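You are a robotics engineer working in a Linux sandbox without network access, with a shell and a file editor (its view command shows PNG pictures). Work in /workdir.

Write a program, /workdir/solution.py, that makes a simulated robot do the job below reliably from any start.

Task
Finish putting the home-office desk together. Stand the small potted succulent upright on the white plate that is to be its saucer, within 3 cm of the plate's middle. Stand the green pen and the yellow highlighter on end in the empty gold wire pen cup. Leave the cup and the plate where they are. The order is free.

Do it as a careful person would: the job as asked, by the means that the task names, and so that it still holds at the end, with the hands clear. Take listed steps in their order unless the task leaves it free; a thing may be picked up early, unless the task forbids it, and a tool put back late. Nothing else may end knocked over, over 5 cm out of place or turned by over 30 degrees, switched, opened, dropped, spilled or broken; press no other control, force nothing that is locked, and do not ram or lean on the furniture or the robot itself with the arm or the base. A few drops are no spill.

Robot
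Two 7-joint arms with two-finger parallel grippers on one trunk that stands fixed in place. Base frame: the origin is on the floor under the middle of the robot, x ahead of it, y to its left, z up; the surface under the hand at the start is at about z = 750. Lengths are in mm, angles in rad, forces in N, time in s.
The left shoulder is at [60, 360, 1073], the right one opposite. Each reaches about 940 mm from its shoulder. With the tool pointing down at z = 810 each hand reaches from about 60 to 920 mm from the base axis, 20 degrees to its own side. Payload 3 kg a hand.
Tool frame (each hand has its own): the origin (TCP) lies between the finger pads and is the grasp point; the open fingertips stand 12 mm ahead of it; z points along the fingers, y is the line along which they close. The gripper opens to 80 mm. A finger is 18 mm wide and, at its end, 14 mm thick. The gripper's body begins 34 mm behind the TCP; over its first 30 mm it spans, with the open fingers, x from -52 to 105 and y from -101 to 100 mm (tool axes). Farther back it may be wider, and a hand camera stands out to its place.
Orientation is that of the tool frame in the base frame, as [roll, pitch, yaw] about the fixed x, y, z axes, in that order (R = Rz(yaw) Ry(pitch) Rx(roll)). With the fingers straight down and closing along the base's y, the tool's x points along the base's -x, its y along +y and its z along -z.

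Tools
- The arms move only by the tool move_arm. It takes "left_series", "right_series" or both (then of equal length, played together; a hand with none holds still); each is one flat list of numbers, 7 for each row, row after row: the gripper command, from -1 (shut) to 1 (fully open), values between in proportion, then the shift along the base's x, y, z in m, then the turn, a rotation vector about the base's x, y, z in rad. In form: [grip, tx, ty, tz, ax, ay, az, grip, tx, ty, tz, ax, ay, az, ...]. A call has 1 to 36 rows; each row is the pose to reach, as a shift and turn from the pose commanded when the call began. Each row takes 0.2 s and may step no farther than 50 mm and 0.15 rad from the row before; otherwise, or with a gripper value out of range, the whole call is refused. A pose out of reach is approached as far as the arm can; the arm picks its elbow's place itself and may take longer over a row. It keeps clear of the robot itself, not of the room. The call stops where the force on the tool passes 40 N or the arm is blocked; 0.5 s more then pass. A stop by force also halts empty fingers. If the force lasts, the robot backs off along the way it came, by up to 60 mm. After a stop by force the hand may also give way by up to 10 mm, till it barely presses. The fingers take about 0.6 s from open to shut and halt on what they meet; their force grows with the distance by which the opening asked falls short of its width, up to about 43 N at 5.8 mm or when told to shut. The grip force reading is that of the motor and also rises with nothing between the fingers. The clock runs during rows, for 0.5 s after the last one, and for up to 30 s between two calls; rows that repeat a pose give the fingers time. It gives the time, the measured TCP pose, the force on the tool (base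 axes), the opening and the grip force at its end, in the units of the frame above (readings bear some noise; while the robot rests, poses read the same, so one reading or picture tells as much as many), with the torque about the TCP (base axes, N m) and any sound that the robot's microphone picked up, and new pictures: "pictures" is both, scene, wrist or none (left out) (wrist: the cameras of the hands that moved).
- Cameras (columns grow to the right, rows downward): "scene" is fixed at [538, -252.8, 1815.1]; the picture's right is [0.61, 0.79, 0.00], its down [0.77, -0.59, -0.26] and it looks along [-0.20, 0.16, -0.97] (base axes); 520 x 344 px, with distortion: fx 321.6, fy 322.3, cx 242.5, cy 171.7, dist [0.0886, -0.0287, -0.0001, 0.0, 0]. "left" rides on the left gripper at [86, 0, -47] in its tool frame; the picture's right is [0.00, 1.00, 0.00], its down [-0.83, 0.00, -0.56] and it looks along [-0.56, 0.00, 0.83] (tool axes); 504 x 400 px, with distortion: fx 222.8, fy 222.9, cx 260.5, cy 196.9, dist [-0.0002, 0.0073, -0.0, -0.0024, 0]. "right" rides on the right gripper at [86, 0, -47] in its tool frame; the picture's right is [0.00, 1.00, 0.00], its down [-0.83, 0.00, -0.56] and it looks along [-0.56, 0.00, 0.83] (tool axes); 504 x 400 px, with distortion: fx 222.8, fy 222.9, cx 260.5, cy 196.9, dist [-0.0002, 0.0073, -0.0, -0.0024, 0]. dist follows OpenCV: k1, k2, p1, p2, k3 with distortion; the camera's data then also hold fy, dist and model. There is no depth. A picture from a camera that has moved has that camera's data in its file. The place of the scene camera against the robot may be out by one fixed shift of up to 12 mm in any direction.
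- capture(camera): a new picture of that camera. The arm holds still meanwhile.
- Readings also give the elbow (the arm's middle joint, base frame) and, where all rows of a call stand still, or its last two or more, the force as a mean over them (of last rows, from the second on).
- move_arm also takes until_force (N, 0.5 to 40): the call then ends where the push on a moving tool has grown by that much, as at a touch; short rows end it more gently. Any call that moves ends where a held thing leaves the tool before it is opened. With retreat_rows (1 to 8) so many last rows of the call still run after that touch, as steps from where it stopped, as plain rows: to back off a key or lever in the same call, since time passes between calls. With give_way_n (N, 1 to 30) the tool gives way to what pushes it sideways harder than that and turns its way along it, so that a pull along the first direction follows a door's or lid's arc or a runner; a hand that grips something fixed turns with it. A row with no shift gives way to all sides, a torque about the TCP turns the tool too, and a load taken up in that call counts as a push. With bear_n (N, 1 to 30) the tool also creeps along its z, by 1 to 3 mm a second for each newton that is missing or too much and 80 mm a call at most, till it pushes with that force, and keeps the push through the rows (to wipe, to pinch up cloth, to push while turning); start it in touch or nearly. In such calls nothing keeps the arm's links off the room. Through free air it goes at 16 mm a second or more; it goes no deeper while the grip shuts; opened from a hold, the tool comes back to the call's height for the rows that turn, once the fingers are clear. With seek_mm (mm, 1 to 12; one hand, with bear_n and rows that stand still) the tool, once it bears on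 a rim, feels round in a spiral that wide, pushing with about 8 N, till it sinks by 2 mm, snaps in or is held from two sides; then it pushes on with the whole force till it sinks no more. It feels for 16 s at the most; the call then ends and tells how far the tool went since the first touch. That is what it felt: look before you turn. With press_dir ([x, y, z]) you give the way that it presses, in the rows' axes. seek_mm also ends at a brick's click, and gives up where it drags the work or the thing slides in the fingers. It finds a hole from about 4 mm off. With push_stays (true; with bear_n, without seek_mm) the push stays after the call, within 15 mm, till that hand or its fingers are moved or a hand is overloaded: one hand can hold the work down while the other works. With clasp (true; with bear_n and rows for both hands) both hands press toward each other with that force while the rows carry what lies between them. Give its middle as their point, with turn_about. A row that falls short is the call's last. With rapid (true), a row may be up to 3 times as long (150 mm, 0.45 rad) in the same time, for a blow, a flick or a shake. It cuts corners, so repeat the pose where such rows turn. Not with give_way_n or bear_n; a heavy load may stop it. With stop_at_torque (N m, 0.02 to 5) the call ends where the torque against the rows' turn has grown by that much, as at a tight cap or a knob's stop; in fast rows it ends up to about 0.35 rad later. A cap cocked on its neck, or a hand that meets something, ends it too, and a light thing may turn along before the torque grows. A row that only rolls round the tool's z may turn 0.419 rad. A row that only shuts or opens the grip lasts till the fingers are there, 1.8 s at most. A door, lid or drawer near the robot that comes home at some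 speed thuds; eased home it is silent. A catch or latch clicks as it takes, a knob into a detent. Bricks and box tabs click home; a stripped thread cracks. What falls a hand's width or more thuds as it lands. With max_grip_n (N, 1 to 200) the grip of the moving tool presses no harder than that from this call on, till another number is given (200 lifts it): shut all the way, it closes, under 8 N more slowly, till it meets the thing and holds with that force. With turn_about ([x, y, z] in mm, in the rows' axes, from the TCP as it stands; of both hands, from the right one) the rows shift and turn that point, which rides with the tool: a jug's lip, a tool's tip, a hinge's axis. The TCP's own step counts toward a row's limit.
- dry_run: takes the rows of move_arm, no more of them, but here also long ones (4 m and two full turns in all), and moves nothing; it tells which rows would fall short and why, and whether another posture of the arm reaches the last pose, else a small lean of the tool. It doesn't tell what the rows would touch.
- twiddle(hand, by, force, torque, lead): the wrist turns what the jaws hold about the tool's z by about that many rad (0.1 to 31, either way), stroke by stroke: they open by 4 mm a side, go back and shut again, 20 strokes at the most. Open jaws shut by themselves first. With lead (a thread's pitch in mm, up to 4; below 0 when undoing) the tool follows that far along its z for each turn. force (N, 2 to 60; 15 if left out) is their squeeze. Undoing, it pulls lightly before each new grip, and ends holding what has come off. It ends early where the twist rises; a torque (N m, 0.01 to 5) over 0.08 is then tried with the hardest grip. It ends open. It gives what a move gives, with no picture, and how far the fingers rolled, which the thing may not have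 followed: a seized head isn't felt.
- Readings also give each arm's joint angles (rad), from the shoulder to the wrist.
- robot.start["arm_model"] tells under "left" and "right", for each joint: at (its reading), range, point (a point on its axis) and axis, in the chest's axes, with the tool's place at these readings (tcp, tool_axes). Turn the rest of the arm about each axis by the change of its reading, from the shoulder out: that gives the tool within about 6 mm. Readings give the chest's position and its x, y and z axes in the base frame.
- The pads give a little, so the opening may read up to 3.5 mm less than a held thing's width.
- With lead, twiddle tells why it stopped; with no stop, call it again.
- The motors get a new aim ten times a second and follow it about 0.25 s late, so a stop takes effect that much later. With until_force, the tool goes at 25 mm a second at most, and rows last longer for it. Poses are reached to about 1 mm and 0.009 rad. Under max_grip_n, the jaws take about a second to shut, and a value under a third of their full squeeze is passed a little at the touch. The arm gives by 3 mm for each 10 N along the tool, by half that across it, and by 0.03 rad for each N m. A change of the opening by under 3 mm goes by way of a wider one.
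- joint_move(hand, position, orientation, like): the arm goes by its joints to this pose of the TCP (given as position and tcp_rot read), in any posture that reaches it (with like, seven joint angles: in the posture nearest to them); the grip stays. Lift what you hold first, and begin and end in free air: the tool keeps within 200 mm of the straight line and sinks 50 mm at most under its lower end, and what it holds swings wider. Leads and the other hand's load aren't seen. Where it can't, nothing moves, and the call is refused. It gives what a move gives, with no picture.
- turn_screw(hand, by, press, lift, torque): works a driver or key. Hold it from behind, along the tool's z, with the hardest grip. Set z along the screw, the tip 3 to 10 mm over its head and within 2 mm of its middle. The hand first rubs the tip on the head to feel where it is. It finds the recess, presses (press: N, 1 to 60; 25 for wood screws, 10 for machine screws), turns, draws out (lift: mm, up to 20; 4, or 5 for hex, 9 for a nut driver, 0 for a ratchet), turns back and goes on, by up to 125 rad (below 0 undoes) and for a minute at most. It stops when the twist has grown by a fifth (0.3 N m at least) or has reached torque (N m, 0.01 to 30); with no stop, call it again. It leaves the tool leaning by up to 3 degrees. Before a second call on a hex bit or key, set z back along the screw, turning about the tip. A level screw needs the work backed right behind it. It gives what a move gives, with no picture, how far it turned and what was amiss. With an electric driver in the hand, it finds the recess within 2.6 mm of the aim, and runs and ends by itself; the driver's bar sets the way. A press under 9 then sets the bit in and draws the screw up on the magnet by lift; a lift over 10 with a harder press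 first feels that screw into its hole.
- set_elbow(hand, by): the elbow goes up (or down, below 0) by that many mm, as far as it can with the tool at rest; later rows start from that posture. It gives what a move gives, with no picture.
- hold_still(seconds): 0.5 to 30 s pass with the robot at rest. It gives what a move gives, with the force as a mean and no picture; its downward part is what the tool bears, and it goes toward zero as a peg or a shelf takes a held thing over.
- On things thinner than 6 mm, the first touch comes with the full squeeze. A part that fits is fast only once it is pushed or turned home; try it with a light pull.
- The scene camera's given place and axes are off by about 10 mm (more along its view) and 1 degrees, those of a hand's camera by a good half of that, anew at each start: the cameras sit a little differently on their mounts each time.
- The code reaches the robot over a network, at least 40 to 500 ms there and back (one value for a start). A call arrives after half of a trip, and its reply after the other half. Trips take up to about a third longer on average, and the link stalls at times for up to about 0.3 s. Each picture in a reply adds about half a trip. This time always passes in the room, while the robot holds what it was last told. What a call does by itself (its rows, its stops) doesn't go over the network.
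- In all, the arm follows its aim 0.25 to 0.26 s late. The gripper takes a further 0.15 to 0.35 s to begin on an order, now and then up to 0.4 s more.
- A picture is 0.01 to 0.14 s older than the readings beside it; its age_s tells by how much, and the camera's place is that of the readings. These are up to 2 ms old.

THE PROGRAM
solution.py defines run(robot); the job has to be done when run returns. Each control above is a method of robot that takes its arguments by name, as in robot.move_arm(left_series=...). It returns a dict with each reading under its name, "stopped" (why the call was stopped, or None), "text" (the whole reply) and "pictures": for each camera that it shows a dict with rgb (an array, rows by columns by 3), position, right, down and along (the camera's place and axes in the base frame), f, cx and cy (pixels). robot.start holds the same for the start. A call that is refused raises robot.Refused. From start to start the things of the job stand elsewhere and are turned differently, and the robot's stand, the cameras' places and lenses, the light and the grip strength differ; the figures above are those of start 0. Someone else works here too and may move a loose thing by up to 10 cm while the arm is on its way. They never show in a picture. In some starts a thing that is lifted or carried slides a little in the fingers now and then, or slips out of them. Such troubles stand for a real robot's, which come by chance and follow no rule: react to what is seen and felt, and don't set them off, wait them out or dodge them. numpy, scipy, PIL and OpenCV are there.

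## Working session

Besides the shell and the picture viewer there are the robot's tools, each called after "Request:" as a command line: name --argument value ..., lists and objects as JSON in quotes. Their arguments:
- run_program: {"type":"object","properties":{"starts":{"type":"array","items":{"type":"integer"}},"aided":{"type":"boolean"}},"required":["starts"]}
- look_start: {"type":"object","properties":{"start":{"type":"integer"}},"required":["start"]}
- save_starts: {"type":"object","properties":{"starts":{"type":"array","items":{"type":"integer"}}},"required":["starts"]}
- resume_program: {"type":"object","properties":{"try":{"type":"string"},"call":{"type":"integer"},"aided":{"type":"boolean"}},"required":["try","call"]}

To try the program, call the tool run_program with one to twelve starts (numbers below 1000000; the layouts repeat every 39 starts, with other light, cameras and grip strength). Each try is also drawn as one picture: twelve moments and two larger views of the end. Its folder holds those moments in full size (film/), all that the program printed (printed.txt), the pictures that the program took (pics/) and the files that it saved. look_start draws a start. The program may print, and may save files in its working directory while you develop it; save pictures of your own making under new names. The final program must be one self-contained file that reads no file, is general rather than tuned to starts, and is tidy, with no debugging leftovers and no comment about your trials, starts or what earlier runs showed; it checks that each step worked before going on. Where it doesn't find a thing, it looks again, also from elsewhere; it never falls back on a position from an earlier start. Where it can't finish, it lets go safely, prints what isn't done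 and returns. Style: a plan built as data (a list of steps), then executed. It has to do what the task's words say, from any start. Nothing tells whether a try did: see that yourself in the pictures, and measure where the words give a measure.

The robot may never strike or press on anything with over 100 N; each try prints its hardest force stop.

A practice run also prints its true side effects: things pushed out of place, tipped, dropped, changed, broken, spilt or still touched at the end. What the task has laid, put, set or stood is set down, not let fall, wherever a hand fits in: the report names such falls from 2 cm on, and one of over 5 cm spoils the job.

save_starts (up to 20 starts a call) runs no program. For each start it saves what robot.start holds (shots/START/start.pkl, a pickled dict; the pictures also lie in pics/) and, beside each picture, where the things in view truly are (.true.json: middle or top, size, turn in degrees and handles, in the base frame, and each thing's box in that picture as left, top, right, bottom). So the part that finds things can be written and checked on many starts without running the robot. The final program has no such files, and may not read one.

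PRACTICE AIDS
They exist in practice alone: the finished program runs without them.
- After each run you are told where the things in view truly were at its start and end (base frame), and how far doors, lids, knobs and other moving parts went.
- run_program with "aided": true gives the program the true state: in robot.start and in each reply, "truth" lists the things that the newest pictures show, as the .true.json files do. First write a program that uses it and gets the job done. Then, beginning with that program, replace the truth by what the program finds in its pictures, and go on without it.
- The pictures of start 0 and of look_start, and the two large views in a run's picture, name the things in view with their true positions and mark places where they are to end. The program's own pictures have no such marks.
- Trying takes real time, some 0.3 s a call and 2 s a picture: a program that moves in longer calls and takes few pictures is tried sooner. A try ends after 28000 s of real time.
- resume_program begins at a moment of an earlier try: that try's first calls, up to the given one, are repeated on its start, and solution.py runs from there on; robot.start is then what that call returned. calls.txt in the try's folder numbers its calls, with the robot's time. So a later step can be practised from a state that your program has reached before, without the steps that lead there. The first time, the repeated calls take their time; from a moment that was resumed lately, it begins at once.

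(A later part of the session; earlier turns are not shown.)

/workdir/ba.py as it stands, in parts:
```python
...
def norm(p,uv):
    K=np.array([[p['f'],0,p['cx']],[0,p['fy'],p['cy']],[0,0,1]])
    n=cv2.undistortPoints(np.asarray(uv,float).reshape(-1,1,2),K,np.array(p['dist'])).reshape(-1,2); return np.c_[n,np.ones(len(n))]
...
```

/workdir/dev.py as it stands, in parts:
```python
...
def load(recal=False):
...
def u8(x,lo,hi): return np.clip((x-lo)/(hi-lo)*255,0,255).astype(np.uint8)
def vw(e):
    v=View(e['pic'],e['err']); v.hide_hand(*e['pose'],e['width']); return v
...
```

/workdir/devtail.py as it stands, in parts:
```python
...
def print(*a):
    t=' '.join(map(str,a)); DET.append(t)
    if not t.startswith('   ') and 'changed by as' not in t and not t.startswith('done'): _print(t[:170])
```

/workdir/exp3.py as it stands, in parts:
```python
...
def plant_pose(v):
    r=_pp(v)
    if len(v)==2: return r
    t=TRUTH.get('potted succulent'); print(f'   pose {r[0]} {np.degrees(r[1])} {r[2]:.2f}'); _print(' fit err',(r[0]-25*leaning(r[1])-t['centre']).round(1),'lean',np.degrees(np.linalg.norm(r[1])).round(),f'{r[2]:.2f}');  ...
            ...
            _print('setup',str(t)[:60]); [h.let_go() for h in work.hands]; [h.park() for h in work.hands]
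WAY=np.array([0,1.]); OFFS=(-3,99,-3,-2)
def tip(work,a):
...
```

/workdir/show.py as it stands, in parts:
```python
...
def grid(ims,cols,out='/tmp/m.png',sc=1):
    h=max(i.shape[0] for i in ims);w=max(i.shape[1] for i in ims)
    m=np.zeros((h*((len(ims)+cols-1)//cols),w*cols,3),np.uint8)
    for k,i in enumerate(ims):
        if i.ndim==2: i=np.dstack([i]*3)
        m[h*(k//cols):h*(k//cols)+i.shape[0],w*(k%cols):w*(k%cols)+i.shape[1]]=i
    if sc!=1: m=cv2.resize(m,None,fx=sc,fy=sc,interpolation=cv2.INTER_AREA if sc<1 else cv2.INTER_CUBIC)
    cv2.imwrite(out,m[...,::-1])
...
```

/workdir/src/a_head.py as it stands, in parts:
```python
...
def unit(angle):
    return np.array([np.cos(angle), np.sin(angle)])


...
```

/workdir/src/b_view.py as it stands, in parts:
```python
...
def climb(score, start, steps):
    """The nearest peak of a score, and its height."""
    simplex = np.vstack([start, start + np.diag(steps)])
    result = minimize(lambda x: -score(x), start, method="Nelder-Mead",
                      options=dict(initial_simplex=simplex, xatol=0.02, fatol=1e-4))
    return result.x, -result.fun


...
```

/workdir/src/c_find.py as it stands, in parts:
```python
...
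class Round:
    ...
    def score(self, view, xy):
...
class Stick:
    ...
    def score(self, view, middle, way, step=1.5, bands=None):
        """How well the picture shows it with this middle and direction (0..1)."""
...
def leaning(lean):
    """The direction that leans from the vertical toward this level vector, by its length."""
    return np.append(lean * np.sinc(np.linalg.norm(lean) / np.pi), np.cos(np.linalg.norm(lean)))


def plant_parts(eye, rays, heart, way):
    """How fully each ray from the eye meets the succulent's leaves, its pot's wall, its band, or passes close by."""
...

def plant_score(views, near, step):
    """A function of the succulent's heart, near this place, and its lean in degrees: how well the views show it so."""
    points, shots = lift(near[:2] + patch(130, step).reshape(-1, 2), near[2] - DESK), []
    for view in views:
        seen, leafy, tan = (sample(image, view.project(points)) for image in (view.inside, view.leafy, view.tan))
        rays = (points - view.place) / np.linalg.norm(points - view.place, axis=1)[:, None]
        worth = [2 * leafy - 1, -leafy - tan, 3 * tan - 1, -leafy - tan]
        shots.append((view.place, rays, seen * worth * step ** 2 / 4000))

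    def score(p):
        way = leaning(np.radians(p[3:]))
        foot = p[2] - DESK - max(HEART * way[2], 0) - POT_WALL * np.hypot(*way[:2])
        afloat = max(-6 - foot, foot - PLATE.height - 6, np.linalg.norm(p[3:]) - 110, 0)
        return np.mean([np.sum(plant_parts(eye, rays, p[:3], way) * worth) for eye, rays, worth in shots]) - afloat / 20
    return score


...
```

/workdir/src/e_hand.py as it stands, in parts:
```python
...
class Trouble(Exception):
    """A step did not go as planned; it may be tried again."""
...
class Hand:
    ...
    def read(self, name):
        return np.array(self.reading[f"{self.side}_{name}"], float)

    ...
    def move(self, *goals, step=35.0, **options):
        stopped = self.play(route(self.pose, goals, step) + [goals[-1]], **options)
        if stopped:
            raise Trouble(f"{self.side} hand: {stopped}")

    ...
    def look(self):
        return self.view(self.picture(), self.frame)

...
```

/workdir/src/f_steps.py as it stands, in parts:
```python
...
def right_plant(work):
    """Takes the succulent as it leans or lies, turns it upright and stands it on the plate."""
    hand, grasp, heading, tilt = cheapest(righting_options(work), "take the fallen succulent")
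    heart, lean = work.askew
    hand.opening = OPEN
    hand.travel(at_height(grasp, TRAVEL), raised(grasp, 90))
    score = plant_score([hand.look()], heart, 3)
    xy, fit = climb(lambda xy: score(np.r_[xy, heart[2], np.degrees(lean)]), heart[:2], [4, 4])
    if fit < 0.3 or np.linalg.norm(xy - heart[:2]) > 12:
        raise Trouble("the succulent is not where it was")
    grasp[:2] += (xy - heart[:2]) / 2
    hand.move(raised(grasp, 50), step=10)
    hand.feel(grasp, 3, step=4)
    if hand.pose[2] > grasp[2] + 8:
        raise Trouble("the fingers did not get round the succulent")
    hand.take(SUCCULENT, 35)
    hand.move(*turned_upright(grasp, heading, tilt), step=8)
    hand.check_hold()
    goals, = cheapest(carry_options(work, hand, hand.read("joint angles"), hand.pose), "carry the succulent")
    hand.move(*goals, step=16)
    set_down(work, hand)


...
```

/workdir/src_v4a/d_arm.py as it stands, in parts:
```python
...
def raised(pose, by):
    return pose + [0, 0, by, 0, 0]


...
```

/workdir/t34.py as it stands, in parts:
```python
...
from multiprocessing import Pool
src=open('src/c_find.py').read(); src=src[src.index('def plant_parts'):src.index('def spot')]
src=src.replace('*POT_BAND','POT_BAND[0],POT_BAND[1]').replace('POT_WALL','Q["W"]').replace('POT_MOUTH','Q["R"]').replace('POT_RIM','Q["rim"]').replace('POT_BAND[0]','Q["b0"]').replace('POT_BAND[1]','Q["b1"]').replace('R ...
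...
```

Request:
run_program --starts '[1,16,21,3]' --aided true

```text
start 1: the program ran to its end; ended at 759 s after 244 calls; force stops 0; side effects: none; picture: runs/022_start1/film.png
truly, at the start (base frame, mm): potted succulent middle [505.0, -43.0, 810.0], turned 78.0 degrees; side plate middle [412.0, -367.0, 760.0], turned -66.0 degrees; pen middle [441.0, 30.0, 755.0], turned -4.0 degrees; pen cup top [550.0, 110.0, 753.0], turned -90.0 degrees; highlighter middle [558.0, 278.0, 758.0], turned 52.0 degrees; mug middle [670.0, -220.0, 797.0], turned -120.0 degrees; pen cup middle [550.0, 110.0, 801.0], turned -90.0 degrees; number pad clear key middle [674.0, 241.0, 761.0], slid to -0.0 (shut 0.0, open 2.0); right arrow key middle [674.0, 306.0, 761.0], slid to -0.0 (shut 0.0, open 2.0); stapler arm middle [716.0, -411.0, 791.0], turned to -0.0 degrees (shut 0.0, open 9.0); down arrow key middle [674.0, 326.0, 761.0], slid to -0.0 (shut 0.0, open 2.0); up arrow key middle [674.0, 345.0, 761.0], slid to -0.0 (shut 0.0, open 2.0); number pad zero key middle [695.0, 260.0, 761.0], slid to -0.0 (shut 0.0, open 2.0); number pad dot key middle [695.0, 231.0, 761.0], slid to -0.0 (shut 0.0, open 2.0); right shift key middle [695.0, 309.0, 761.0], slid to -0.0 (shut 0.0, open 2.0); left arrow key middle [674.0, 365.0, 761.0], slid to -0.0 (shut 0.0, open 2.0)
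truly, at the end (base frame, mm): potted succulent middle [410.0, -366.0, 816.0], turned 174.0 degrees; side plate middle [412.0, -367.0, 760.0], turned -66.0 degrees; pen middle [441.0, 30.0, 755.0], turned -4.0 degrees; pen cup top [550.0, 110.0, 753.0], turned -90.0 degrees; highlighter middle [558.0, 278.0, 758.0], turned 52.0 degrees; rubber stamp middle [600.0, -750.0, 789.0], turned -55.0 degrees; notebook middle [670.0, -610.0, 756.0], turned -99.0 degrees; ctrl key middle [674.0, 548.0, 761.0], slid to -0.0 (shut 0.0, open 2.0); alt key middle [674.0, 523.0, 761.0], slid to -0.0 (shut 0.0, open 2.0); right desk drawer middle [450.0, -605.0, 654.0], slid to 0.0 (shut 0.0, open 320.0); shift key middle [695.0, 538.0, 761.0], slid to -0.0 (shut 0.0, open 2.0); space key middle [674.0, 457.0, 761.0], slid to -0.0 (shut 0.0, open 2.0); z key middle [695.0, 506.0, 761.0], slid to -0.0 (shut 0.0, open 2.0); x key middle [695.0, 487.0, 761.0], slid to -0.0 (shut 0.0, open 2.0)
truly, parts that move: number pad clear key slides from 0 (shut) to 2 (open) mm: -0 at the start, -0 to -0 on the way, -0 at the end; right arrow key slides from 0 (shut) to 2 (open) mm: -0 at the start, -0 to -0 on the way, -0 at the end; stapler arm turns from 0 (shut) to 9 (open) degrees: -0 at the start, -0 to -0 on the way, -0 at the end; down arrow key slides from 0 (shut) to 2 (open) mm: -0 at the start, -0 to -0 on the way, -0 at the end; up arrow key slides from 0 (shut) to 2 (open) mm: -0 at the start, -0 to -0 on the way, -0 at the end; number pad zero key slides from 0 (shut) to 2 (open) mm: -0 at the start, -0 to -0 on the way, -0 at the end; number pad dot key slides from 0 (shut) to 2 (open) mm: -0 at the start, -0 to -0 on the way, -0 at the end; right shift key slides from 0 (shut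) to 2 (open) mm: -0 at the start, -0 to -0 on the way, -0 at the end
 fit err [-0.  -1.1  1.2] lean 95.0 1.24
d=-3 off 21.0 z 796.0 tilt 90
 take [ 422.2 -416.6  795.     5.    -0.6] w 69.2 r
 held [ 412.7 -370.2  876.8    4.     1.1] w 69.2 off 5.0 z 847.0 tilt 5
 fit err [ 1.5 -2.6  0.8] lean 2.0 0.68
d=-3 off 8.0 z 816.0 tilt 0
 fit err [-0.2 -2.5  0.4] lean 3.0 0.75
d=99 off 99.0 z 830.0 tilt 0
 take [ 405.5 -267.6  862.4    4.2    0. ] w 68.9 r
 held [ 412.1 -370.4  876.7    4.2    0. ] w 68.9 off 2.0 z 844.0 tilt 2
 fit err [ 1.2 -2.1  0.6] lean 2.0 0.68
d=99 off 1.0 z 816.0 tilt 0
 fit err [ 0.  -1.9  3.7] lean 91.0 1.14
d=-3 off 22.0 z 796.0 tilt 90
 take [ 391.6 -421.3  799.6    4.5   -0.7] w 68.9 r
 held [ 414.8 -368.5  876.2    4.5    0.9] w 68.9 off 6.0 z 839.0 tilt 2
 fit err [ 0.1 -2.5  1.3] lean 1.0 0.67
d=-3 off 6.0 z 816.0 tilt 0
614 r n=9 [ 435.3 -221.4  885.     2.1   -0.5] err [-0.  -0.9 -0.8] w 69.4 F [ 0.  -0.7 -4. ] q [-0.94 -0.61  1.61  2.75  0.26  0.45  1.45] dq None 
 fit err [-1.6 -0.7  1.9] lean 93.0 0.84
d=-2 off 188.0 z 790.0 tilt 90
 take [ 466.1 -155.3  791.2    4.9    1. ] w 69.0 r
 held [ 410.7 -370.2  876.3    4.9   -0.6] w 69.0 off 2.0 z 842.0 tilt 2
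717 r n=27 [ 400.  -600.  1080.     3.1    0. ] err [-0.4 -0.6 -0.4] w 79.9 F [-0.4 -0.7  0.4] q [-2.57  0.84  2.14  2.42 -0.71  1.32 -0.04] dq 0.21 
 fit err [ 0.9 -2.4  0.8] lean 2.0 0.65
d=-2 off 2.0 z 816.0 tilt 0

start 16: the program ran to its end; ended at 688 s after 204 calls; force stops 0; side effects: succulent tipped; potted succulent was let fall 3 cm into its place; picture: runs/022_start16/film.png
truly, at the start (base frame, mm): potted succulent middle [645.0, -13.0, 810.0], turned -65.0 degrees; side plate middle [498.0, -388.0, 760.0], turned -57.0 degrees; pen middle [460.0, 48.0, 755.0], turned -113.0 degrees; pen cup top [650.0, 160.0, 753.0], turned -90.0 degrees; highlighter middle [484.0, 347.0, 758.0], turned -46.0 degrees; pen cup middle [650.0, 160.0, 801.0], turned -90.0 degrees; mug middle [770.0, -170.0, 797.0], turned -120.0 degrees; stapler arm middle [816.0, -361.0, 791.0], turned to -0.0 degrees (shut 0.0, open 9.0); number pad clear key middle [774.0, 291.0, 761.0], slid to -0.0 (shut 0.0, open 2.0); number pad plus key middle [795.0, 262.0, 761.0], slid to -0.0 (shut 0.0, open 2.0); number pad dot key middle [795.0, 281.0, 761.0], slid to -0.0 (shut 0.0, open 2.0); right arrow key middle [774.0, 356.0, 761.0], slid to -0.0 (shut 0.0, open 2.0); number pad zero key middle [795.0, 310.0, 761.0], slid to -0.0 (shut 0.0, open 2.0); mouse middle [810.0, 140.0, 766.0], turned -90.0 degrees; stapler middle [815.0, -360.0, 766.0], turned -62.0 degrees; number pad dash key middle [815.0, 262.0, 761.0], slid to -0.0 (shut 0.0, open 2.0)
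truly, at the end (base frame, mm): potted succulent middle [490.0, -414.0, 795.0], turned -143.0 degrees; side plate middle [498.0, -388.0, 760.0], turned -56.0 degrees; pen middle [460.0, 48.0, 755.0], turned -113.0 degrees; pen cup top [650.0, 160.0, 753.0], turned -90.0 degrees; highlighter middle [484.0, 347.0, 758.0], turned -46.0 degrees; rubber stamp middle [700.0, -700.0, 789.0], turned -55.0 degrees
truly, parts that move: stapler arm turns from 0 (shut) to 9 (open) degrees: -0 at the start, -0 to -0 on the way, -0 at the end; number pad clear key slides from 0 (shut) to 2 (open) mm: -0 at the start, -0 to -0 on the way, -0 at the end; number pad plus key slides from 0 (shut) to 2 (open) mm: -0 at the start, -0 to -0 on the way, -0 at the end; number pad dot key slides from 0 (shut) to 2 (open) mm: -0 at the start, -0 to -0 on the way, -0 at the end; right arrow key slides from 0 (shut) to 2 (open) mm: -0 at the start, -0 to -0 on the way, -0 at the end; number pad zero key slides from 0 (shut) to 2 (open) mm: -0 at the start, -0 to -0 on the way, -0 at the end; number pad dash key slides from 0 (shut) to 2 (open) mm: -0 at the start, -0 to -0 on the way, -0 at the end; middle desk drawer slides from 0 (shut) to 320 (open) mm: 0 at the start, 0 to 0 on the way, 0 at the end
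setup the succulent has been moved
 fit err [-0.1 -2.6 -4.1] lean 3.0 0.63
d=-3 off 430.0 z 810.0 tilt 0
 held [ 497.4 -389.6  875.2    3.1    0. ] w 69.4 off 3.0 z 845.0 tilt 0
d=-3 off 2.0 z 816.0 tilt 0
 fit err [-1.5 -0.1 -0.2] lean 92.0 0.94
d=99 off 180.0 z 790.0 tilt 90
 take [ 485.2 -176.4  788.1    4.8    1. ] w 68.9 r
 held [ 497.  -390.9  878.     4.8   -0.6] w 68.9 off 2.0 z 846.0 tilt 2
332 r n=26 [ 400.  -600.  1080.     3.1    0. ] err [-0.7 -0.5  0.9] w 79.9 F [ 1.  -0.3 -0.8] q [-2.6   0.81  2.16  2.42 -0.67  1.31 -0.07] dq None 
 fit err [-0.  -0.3 -0.2] lean 0.0 0.78
d=99 off 1.0 z 816.0 tilt 0
 fit err [ 0.1 -0.9 -1.2] lean 94.0 1.15
d=-3 off 27.0 z 795.0 tilt 90
x: the succulent is not where it was
 fit err [ 0.4 -1.  -1.3] lean 94.0 1.13
d=-3 off 27.0 z 795.0 tilt 90
x: the succulent is not where it was
 fit err [ 0.3 -0.7 -0.9] lean 94.0 1.14
d=-3 off 27.0 z 795.0 tilt 90
x: the succulent is not where it was
 fit err [ 0.3 -0.7 -1.3] lean 94.0 1.16
d=-3 off 27.0 z 795.0 tilt 90
x: the succulent is not where it was

start 21: the program ran to its end; ended at 702 s after 198 calls; force stops 0; side effects: succulent tipped; picture: runs/022_start21/film.png
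truly, at the start (base frame, mm): potted succulent middle [513.0, -150.0, 810.0], turned -165.0 degrees; side plate middle [474.0, -362.0, 760.0], turned -93.0 degrees; pen middle [458.0, 32.0, 755.0], turned -27.0 degrees; pen cup top [600.0, 160.0, 753.0], turned -90.0 degrees; highlighter middle [568.0, 266.0, 758.0], turned -138.0 degrees; pen cup middle [600.0, 160.0, 801.0], turned -90.0 degrees; mug middle [720.0, -170.0, 797.0], turned -120.0 degrees; stapler arm middle [766.0, -361.0, 791.0], turned to -0.0 degrees (shut 0.0, open 9.0); number pad clear key middle [724.0, 291.0, 761.0], slid to -0.0 (shut 0.0, open 2.0); number pad plus key middle [745.0, 262.0, 761.0], slid to -0.0 (shut 0.0, open 2.0); number pad dot key middle [745.0, 281.0, 761.0], slid to -0.0 (shut 0.0, open 2.0); mouse middle [760.0, 140.0, 766.0], turned -90.0 degrees; number pad zero key middle [745.0, 310.0, 761.0], slid to -0.0 (shut 0.0, open 2.0); right arrow key middle [724.0, 356.0, 761.0], slid to -0.0 (shut 0.0, open 2.0); number pad dash key middle [765.0, 262.0, 761.0], slid to -0.0 (shut 0.0, open 2.0); number pad three key middle [765.0, 281.0, 761.0], slid to -0.0 (shut 0.0, open 2.0)
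truly, at the end (base frame, mm): potted succulent middle [477.0, -388.0, 796.0], turned -167.0 degrees; side plate middle [474.0, -362.0, 760.0], turned -92.0 degrees; pen middle [458.0, 32.0, 755.0], turned -27.0 degrees; pen cup top [600.0, 160.0, 753.0], turned -90.0 degrees; highlighter middle [568.0, 266.0, 758.0], turned -138.0 degrees; rubber stamp middle [650.0, -700.0, 789.0], turned -55.0 degrees; right desk drawer middle [500.0, -555.0, 654.0], slid to 0.0 (shut 0.0, open 320.0)
truly, parts that move: stapler arm turns from 0 (shut) to 9 (open) degrees: -0 at the start, -0 to -0 on the way, -0 at the end; number pad clear key slides from 0 (shut) to 2 (open) mm: -0 at the start, -0 to -0 on the way, -0 at the end; number pad plus key slides from 0 (shut) to 2 (open) mm: -0 at the start, -0 to -0 on the way, -0 at the end; number pad dot key slides from 0 (shut) to 2 (open) mm: -0 at the start, -0 to -0 on the way, -0 at the end; number pad zero key slides from 0 (shut) to 2 (open) mm: -0 at the start, -0 to -0 on the way, -0 at the end; right arrow key slides from 0 (shut) to 2 (open) mm: -0 at the start, -0 to -0 on the way, -0 at the end; number pad dash key slides from 0 (shut) to 2 (open) mm: -0 at the start, -0 to -0 on the way, -0 at the end; number pad three key slides from 0 (shut) to 2 (open) mm: -0 at the start, -0 to -0 on the way, -0 at the end
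setup the succulent has been moved
 fit err [-0.2 -0.5 -0.8] lean 1.0 0.66
d=-3 off 161.0 z 810.0 tilt 0
 held [ 471.2 -361.2  877.7    3.1   -0. ] w 69.2 off 5.0 z 847.0 tilt 0
d=-3 off 2.0 z 816.0 tilt 0
 fit err [-1.1  0.2  0.1] lean 92.0 0.87
d=99 off 195.0 z 790.0 tilt 90
 take [ 447.7 -134.8  787.2    4.8    1. ] w 69.2 r
 held [ 471.5 -363.5  876.5    4.8   -0.6] w 69.2 off 3.0 z 842.0 tilt 3
324 r n=27 [ 400.  -600.  1080.     3.1    0. ] err [ 1.2 -1.5 -0.9] w 80.1 F [-0.2  0.7  0. ] q [-2.58  0.8   2.14  2.42 -0.67  1.31 -0.07] dq None 
 fit err [-0.5 -0.1 -0.1] lean 1.0 0.70
d=99 off 2.0 z 816.0 tilt 0
 fit err [-1.4 -0.2 -0.7] lean 94.0 1.36
d=-3 off 26.0 z 796.0 tilt 90
x: the succulent is not where it was
 fit err [-1.2 -0.1 -0.7] lean 94.0 1.35
d=-3 off 26.0 z 796.0 tilt 90
x: the succulent is not where it was
 fit err [-1.1  0.1 -0.4] lean 94.0 1.34
d=-3 off 26.0 z 796.0 tilt 90
x: the succulent is not where it was
 fit err [-1.1 -0.2 -0.6] lean 94.0 1.35
d=-3 off 26.0 z 796.0 tilt 90
x: the succulent is not where it was

start 3: the program ran to its end; ended at 518 s after 155 calls; force stops 0; side effects: none; picture: runs/022_start3/film.png
truly, at the start (base frame, mm): potted succulent middle [530.0, 19.0, 810.0], turned -90.0 degrees; side plate middle [441.0, -280.0, 760.0], turned -13.0 degrees; pen middle [451.0, 39.0, 755.0], turned 96.0 degrees; pen cup top [600.0, 210.0, 753.0], turned -90.0 degrees; highlighter middle [423.0, 369.0, 758.0], turned 47.0 degrees; mug middle [720.0, -120.0, 797.0], turned -120.0 degrees; pen cup middle [600.0, 210.0, 801.0], turned -90.0 degrees; stapler arm middle [766.0, -311.0, 791.0], turned to -0.0 degrees (shut 0.0, open 9.0); stapler middle [765.0, -310.0, 766.0], turned -62.0 degrees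; number pad clear key middle [724.0, 341.0, 761.0], slid to -0.0 (shut 0.0, open 2.0); whiteboard eraser middle [710.0, 75.0, 764.0], turned -66.0 degrees; right arrow key middle [724.0, 406.0, 761.0], slid to -0.0 (shut 0.0, open 2.0); down arrow key middle [724.0, 426.0, 761.0], slid to -0.0 (shut 0.0, open 2.0); number pad dot key middle [745.0, 331.0, 761.0], slid to -0.0 (shut 0.0, open 2.0); number pad plus key middle [745.0, 312.0, 761.0], slid to -0.0 (shut 0.0, open 2.0); number pad zero key middle [745.0, 360.0, 761.0], slid to -0.0 (shut 0.0, open 2.0)
truly, at the end (base frame, mm): potted succulent middle [439.0, -183.0, 830.0], turned -90.0 degrees; side plate middle [441.0, -280.0, 760.0], turned -13.0 degrees; pen middle [451.0, 39.0, 755.0], turned 96.0 degrees; pen cup top [600.0, 210.0, 753.0], turned -90.0 degrees; highlighter middle [423.0, 369.0, 758.0], turned 47.0 degrees; rubber stamp middle [650.0, -650.0, 789.0], turned -55.0 degrees; ink pad middle [675.0, -750.0, 758.0], turned -90.0 degrees
truly, parts that move: stapler arm turns from 0 (shut) to 9 (open) degrees: -0 at the start, -0 to -0 on the way, -0 at the end; number pad clear key slides from 0 (shut) to 2 (open) mm: -0 at the start, -0 to -0 on the way, -0 at the end; right arrow key slides from 0 (shut) to 2 (open) mm: -0 at the start, -0 to -0 on the way, -0 at the end; down arrow key slides from 0 (shut) to 2 (open) mm: -0 at the start, -0 to -0 on the way, -0 at the end; number pad dot key slides from 0 (shut) to 2 (open) mm: -0 at the start, -0 to -0 on the way, -0 at the end; number pad plus key slides from 0 (shut) to 2 (open) mm: -0 at the start, -0 to -0 on the way, -0 at the end; number pad zero key slides from 0 (shut) to 2 (open) mm: -0 at the start, -0 to -0 on the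 way, -0 at the end; number pad dash key slides from 0 (shut) to 2 (open) mm: -0 at the start, -0 to -0 on the way, -0 at the end
72 l n=9 [ 451.5 -291.1  885.     2.3    0.8] err [ 0.3  0.2 -1. ] w 69.3 F [ 0.2 -0.5 -3.7] q [ 0.91  1.3   0.43  0.45 -0.36  1.64  0.23] dq None the arm fell short
setup left hand: the arm fell short
77 l n=17 [530.6  18.4 876.7   3.1   0. ] err [-0.6  0.1  0.3] w 69.3 F [-0.2  0.  -3.4] q [ 0.45  0.38  0.18  2.1  -0.12  0.68  0.71] dq None 
 fit err [ 0.2 -1.8 -3.4] lean 4.0 0.71
d=-3 off 312.0 z 810.0 tilt 0
 held [ 441.3 -280.1  877.8    3.1    0. ] w 69.3 off 1.0 z 847.0 tilt 1
d=-3 off 3.0 z 816.0 tilt 0
 fit err [ 0.3 -0.2  2.5] lean 1.0 0.68
d=99 off 97.0 z 830.0 tilt 0
x: the succulent is not where it was
 fit err [ 0.2 -0.3  2.2] lean 1.0 0.67
d=99 off 97.0 z 830.0 tilt 0
x: the succulent is not where it was
 fit err [ 0.2 -0.4  2.3] lean 1.0 0.73
d=99 off 97.0 z 830.0 tilt 0
x: the succulent is not where it was
 fit err [ 0.1 -0.1  2.4] lean 0.0 0.72
d=99 off 97.0 z 830.0 tilt 0
x: the succulent is not where it was
```

```bash
cd /workdir && cat > t42.py <<'EOF'
from t33 import *
ims=[]
for f in sorted(glob.glob('runs/02[012]*/log.pkl')):
    log=pickle.load(open(f,'rb')); n=0; last=None
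    for i,e in enumerate(log):
        if e['tag']!='right_plant': continue
        p=e['T']['potted succulent']
        if p['centre']==last: continue
        last=p['centre']
        heart,lean,_=plant_pose([vw(x) for x in log[i-3:i]])
        v=vw(e); score=plant_score([v],heart,3)
        xy,fit=climb(lambda xy: score(np.r_[xy, heart[2], np.degrees(lean)]), heart[:2], [4, 4])
        parts=(np.sum(plant_parts(*score.__closure__[0].cell_contents[0][:2],np.r_[xy,heart[2]],leaning(lean))*score.__closure__[0].cell_contents[0][2],axis=1)*100)
        print(f[5:-8],i,p['tilt'],e['p5'][3:],xy-heart[:2],round(fit,2),parts,flush=True)
        if '022' in f and (fit<.3 or np.linalg.norm(xy-heart[:2])>12): ims+=[e['pic']['rgb'],np.dstack([u8(v.tan,0,1),u8(v.leafy,0,1),u8(1-v.inside,0,3)])]
grid(ims,2)
EOF
OMP_NUM_THREADS=1 python t42.py
```

```text
020_start12 10 22 [1.2 0.4] [2.2 1.1] 0.65 [73.5 -2.2 -0.8 -5.7]
020_start12 27 90 [4.3 0.9] [ 2.5 -0.6] 0.7 [ 31.6 -12.8  54.3  -2.8]
020_start12 44 24 [1.2 0.4] [1.9 1.5] 0.64 [70.8 -2.1  0.2 -5.3]
020_start3 10 24 [1.3 0.4] [ 0.5 -0.1] 0.6 [69.1 -4.3  1.4 -6.6]
020_start3 27 90 [4.5 1. ] [-2.   1.3] 0.54 [ 39.5 -20.8  43.2  -7.9]
020_start3 44 0 [1.1 0.4] [-0.  -0.1] 0.63 [ 78.   -0.7  -1.1 -13. ]
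020_start5 10 20 [1.3 0.4] [-0.4  1.3] 0.52 [58.7 -3.1  0.2 -4.1]
020_start5 27 0 [1.  0.4] [-0.6  0.2] 0.51 [59.3 -1.1 -0.6 -6.2]
020_start5 34 0 [ 6.7 -0.4] [-5.5 -3.5] -0.61 [  54.8   -7.6   -1.6 -106.9]
020_start5 61 22 [1.3 0.4] [-0.1  1. ] 0.57 [62.6 -2.  -0.7 -2.5]
021_start1 10 90 [4.3 1.1] [1.4 4.6] 0.5 [ 33.6 -21.3  41.3  -4. ]
021_start1 27 90 [5.1 1. ] [0.4 2.8] 0.69 [ 42.1 -17.   48.8  -5. ]
021_start1 44 90 [4.9 0.9] [-0.4  2.9] 0.56 [ 35.  -21.8  44.5  -1.5]
021_start24 10 90 [5.1 1. ] [ 3.7 -2. ] 0.67 [ 47.2 -18.7  51.7 -13. ]
021_start24 27 90 [5.3 1. ] [ 2.5 -2.7] 0.84 [ 47.7 -14.5  53.6  -2.8]
021_start24 64 90 [1.4 1. ] [2.7 2.2] 0.86 [40.6 -7.2 55.3 -2.9]
022_start1 10 90 [ 5.  -0.6] [-1.   6.7] 1.05 [170.8  -7.7  -0.1 -57.7]
022_start1 27 0 [4.2 0.1] [0.3 2.2] 0.74 [76.8 -0.4 -1.9 -0.3]
022_start1 44 90 [ 4.5 -0.7] [-0.6 -2.7] 1.15 [144.4  -4.5  -0.5 -24.4]
022_start1 61 90 [4.9 1. ] [1.7 2.7] 0.43 [ 35.2 -22.5  36.   -5.2]
022_start16 28 90 [4.8 1. ] [ 0.7 -1.1] 0.68 [ 41.  -24.2  54.5  -3.4]
022_start16 45 90 [ 5.4 -0.6] [-9.  10.7] 1.35 [166.5 -10.7  -0.  -21.1]
022_start21 26 90 [4.8 1. ] [1.2 0.3] 0.46 [ 36.9 -24.9  41.2  -6.7]
022_start21 43 90 [ 4.9 -0.6] [-0.1 14.2] 1.74 [185.8  -5.5  -0.   -6.3]
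022_start3 27 0 [-0.3  0. ] [15.5 -0.7] -0.37 [ 40.8  -0.7  -1.8 -75.1]
```

View /tmp/m.png

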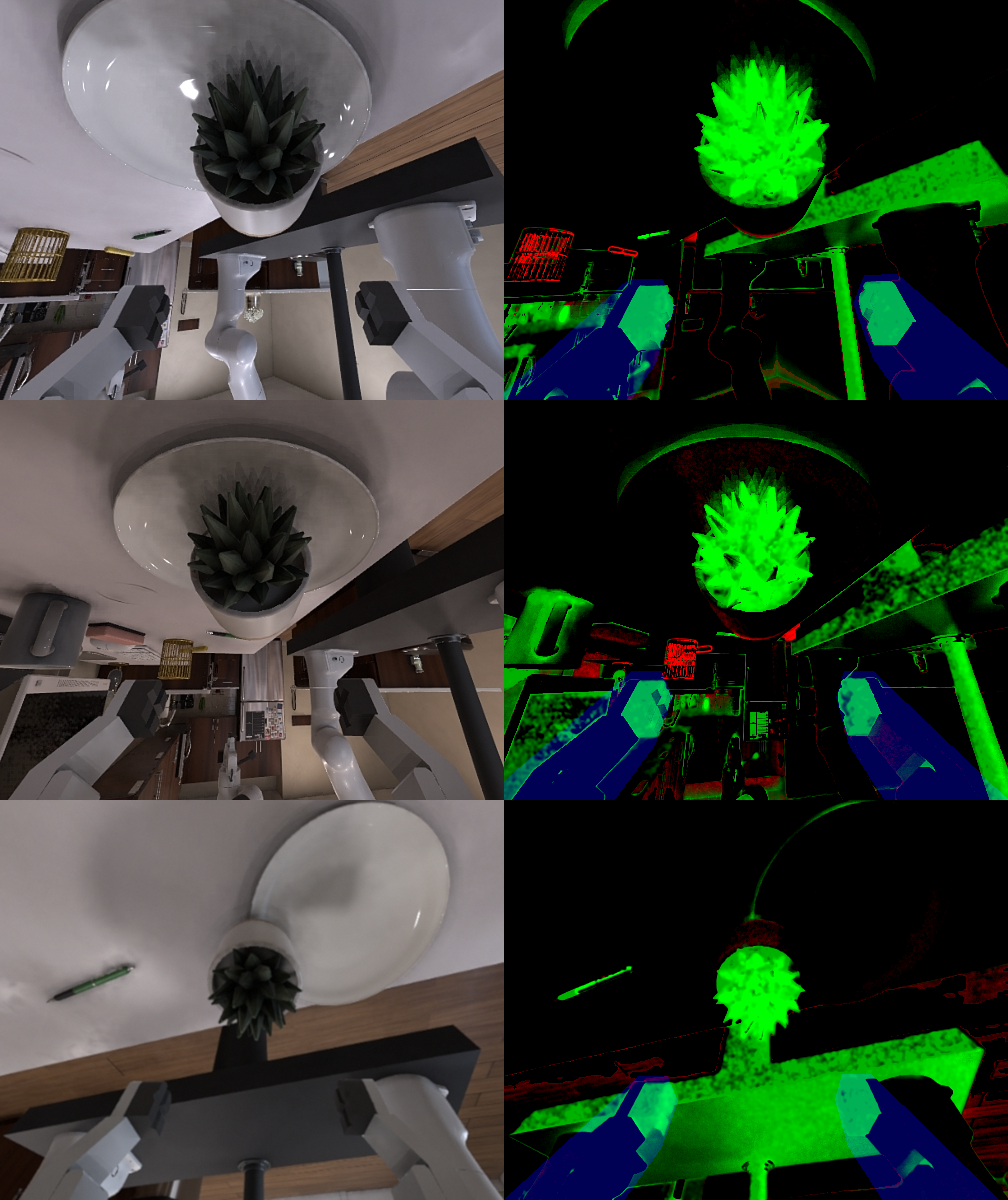

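```bash
cd /workdir && python - <<'EOF'
s=open('src/c_find.py').read()
s=s.replace('''def plant_score(views, near, step):
    """A function of the succulent's heart, near this place, and its lean in degrees: how well the views show it so."""
''','''def plant_score(views, near, step, apart=True):
    """A function of the succulent's heart, near this place, and its lean in degrees: how well the views show it so.

    With `apart`, its colours must also end where it does.
    """
''')
s=s.replace("3 * tan - 1, -leafy - tan]","3 * tan - 1, (-leafy - tan) * apart]")
open('src/c_find.py','w').write(s)
s=open('src/f_steps.py').read()
a=s.index("    score = plant_score([hand.look()]"); b=s.index("    hand.move(raised(grasp, 50), step=10)")
s=s[:a]+'''    if plant_score([hand.look()], heart, 3, apart=False)(np.append(heart, np.degrees(lean))) < 0.25:
        raise Trouble("the succulent is not where it was")
'''+s[b:]
open('src/f_steps.py','w').write(s)
EOF
cat > t42.py <<'EOF'
from t33 import *
from multiprocessing import Pool
def one(f):
    log=pickle.load(open(f,'rb')); n=0; last=None; out=[]
    for i,e in enumerate(log):
        if e['tag']!='right_plant': continue
        p=e['T']['potted succulent']
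        if p['centre']==last: continue
        last=p['centre']
        heart,lean,_=plant_pose([vw(x) for x in log[i-3:i]])
        v=vw(e); score=plant_score([v],heart,3,False)
        out.append(f"{f[9:-8]} {p['tilt']} {score(np.r_[heart,np.degrees(lean)]):.2f} moved 20: {[round(float(score(np.r_[heart+np.r_[20*unit(a+e['p5'][3]),0],np.degrees(lean)])),2) for a in (0,1.57,3.14)]}")
    return out
if __name__=='__main__':
  with Pool(2) as pool:
    for o in pool.imap(one,sorted(glob.glob('runs/02[012]*/log.pkl'))): print('\n'.join(o))
EOF
OMP_NUM_THREADS=1 python t42.py | paste - -
```

```text
start12 22 0.68 moved 20: [0.16, 0.07, -0.1]	start12 90 0.71 moved 20: [-1.02, 0.2, -0.82]
start12 24 0.66 moved 20: [0.13, 0.05, -0.1]	start3 24 0.66 moved 20: [0.06, 0.07, -0.09]
start3 90 0.59 moved 20: [-0.91, -0.08, -0.86]	start3 0 0.76 moved 20: [0.2, 0.2, 0.13]
start5 20 0.55 moved 20: [0.06, 0.05, -0.14]	start5 0 0.57 moved 20: [0.09, 0.13, 0.07]
start5 0 0.55 moved 20: [0.14, -0.03, 0.02]	start5 22 0.59 moved 20: [0.07, 0.08, -0.15]
start1 90 0.27 moved 20: [-1.04, -0.07, -0.75]	start1 90 0.63 moved 20: [-0.92, 0.16, -0.76]
start1 90 0.45 moved 20: [-1.11, 0.0, -0.78]	
	start24 90 0.65 moved 20: [-0.83, 0.11, -0.86]
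start24 90 0.65 moved 20: [-0.74, 0.12, -0.91]	start24 90 0.73 moved 20: [-0.78, 0.12, -0.88]
start1 90 1.45 moved 20: [-0.06, -0.01, 1.15]	start1 0 0.73 moved 20: [0.16, 0.09, 0.12]
start1 90 1.34 moved 20: [0.58, -0.18, 0.56]	start1 90 0.39 moved 20: [-0.99, -0.04, -0.78]
start16 90 0.68 moved 20: [-0.95, 0.08, -0.97]	start16 90 1.22 moved 20: [-0.11, 0.05, 1.48]
start21 90 0.53 moved 20: [-0.97, -0.05, -0.82]	start21 90 1.37 moved 20: [-0.02, -0.01, 1.65]
start3 0 0.71 moved 20: [0.25, 0.11, 0.28]	
```

```bash
cd /workdir && sed -i 's/np.degrees(lean))) < 0.25:/np.degrees(lean))) < 0.2:/' src/f_steps.py && python - <<'EOF'
s=open('exp3.py').read()
s=s.replace("OFFS=(-3,99,-3,-2)","OFFS=(78,-3,99,-1,-2)")
open('exp3.py','w').write(s)
EOF
awk 'length>120' src/*.py; python build.py dev && cat exp3.py >> solution.py
```

```text
(no output)
```

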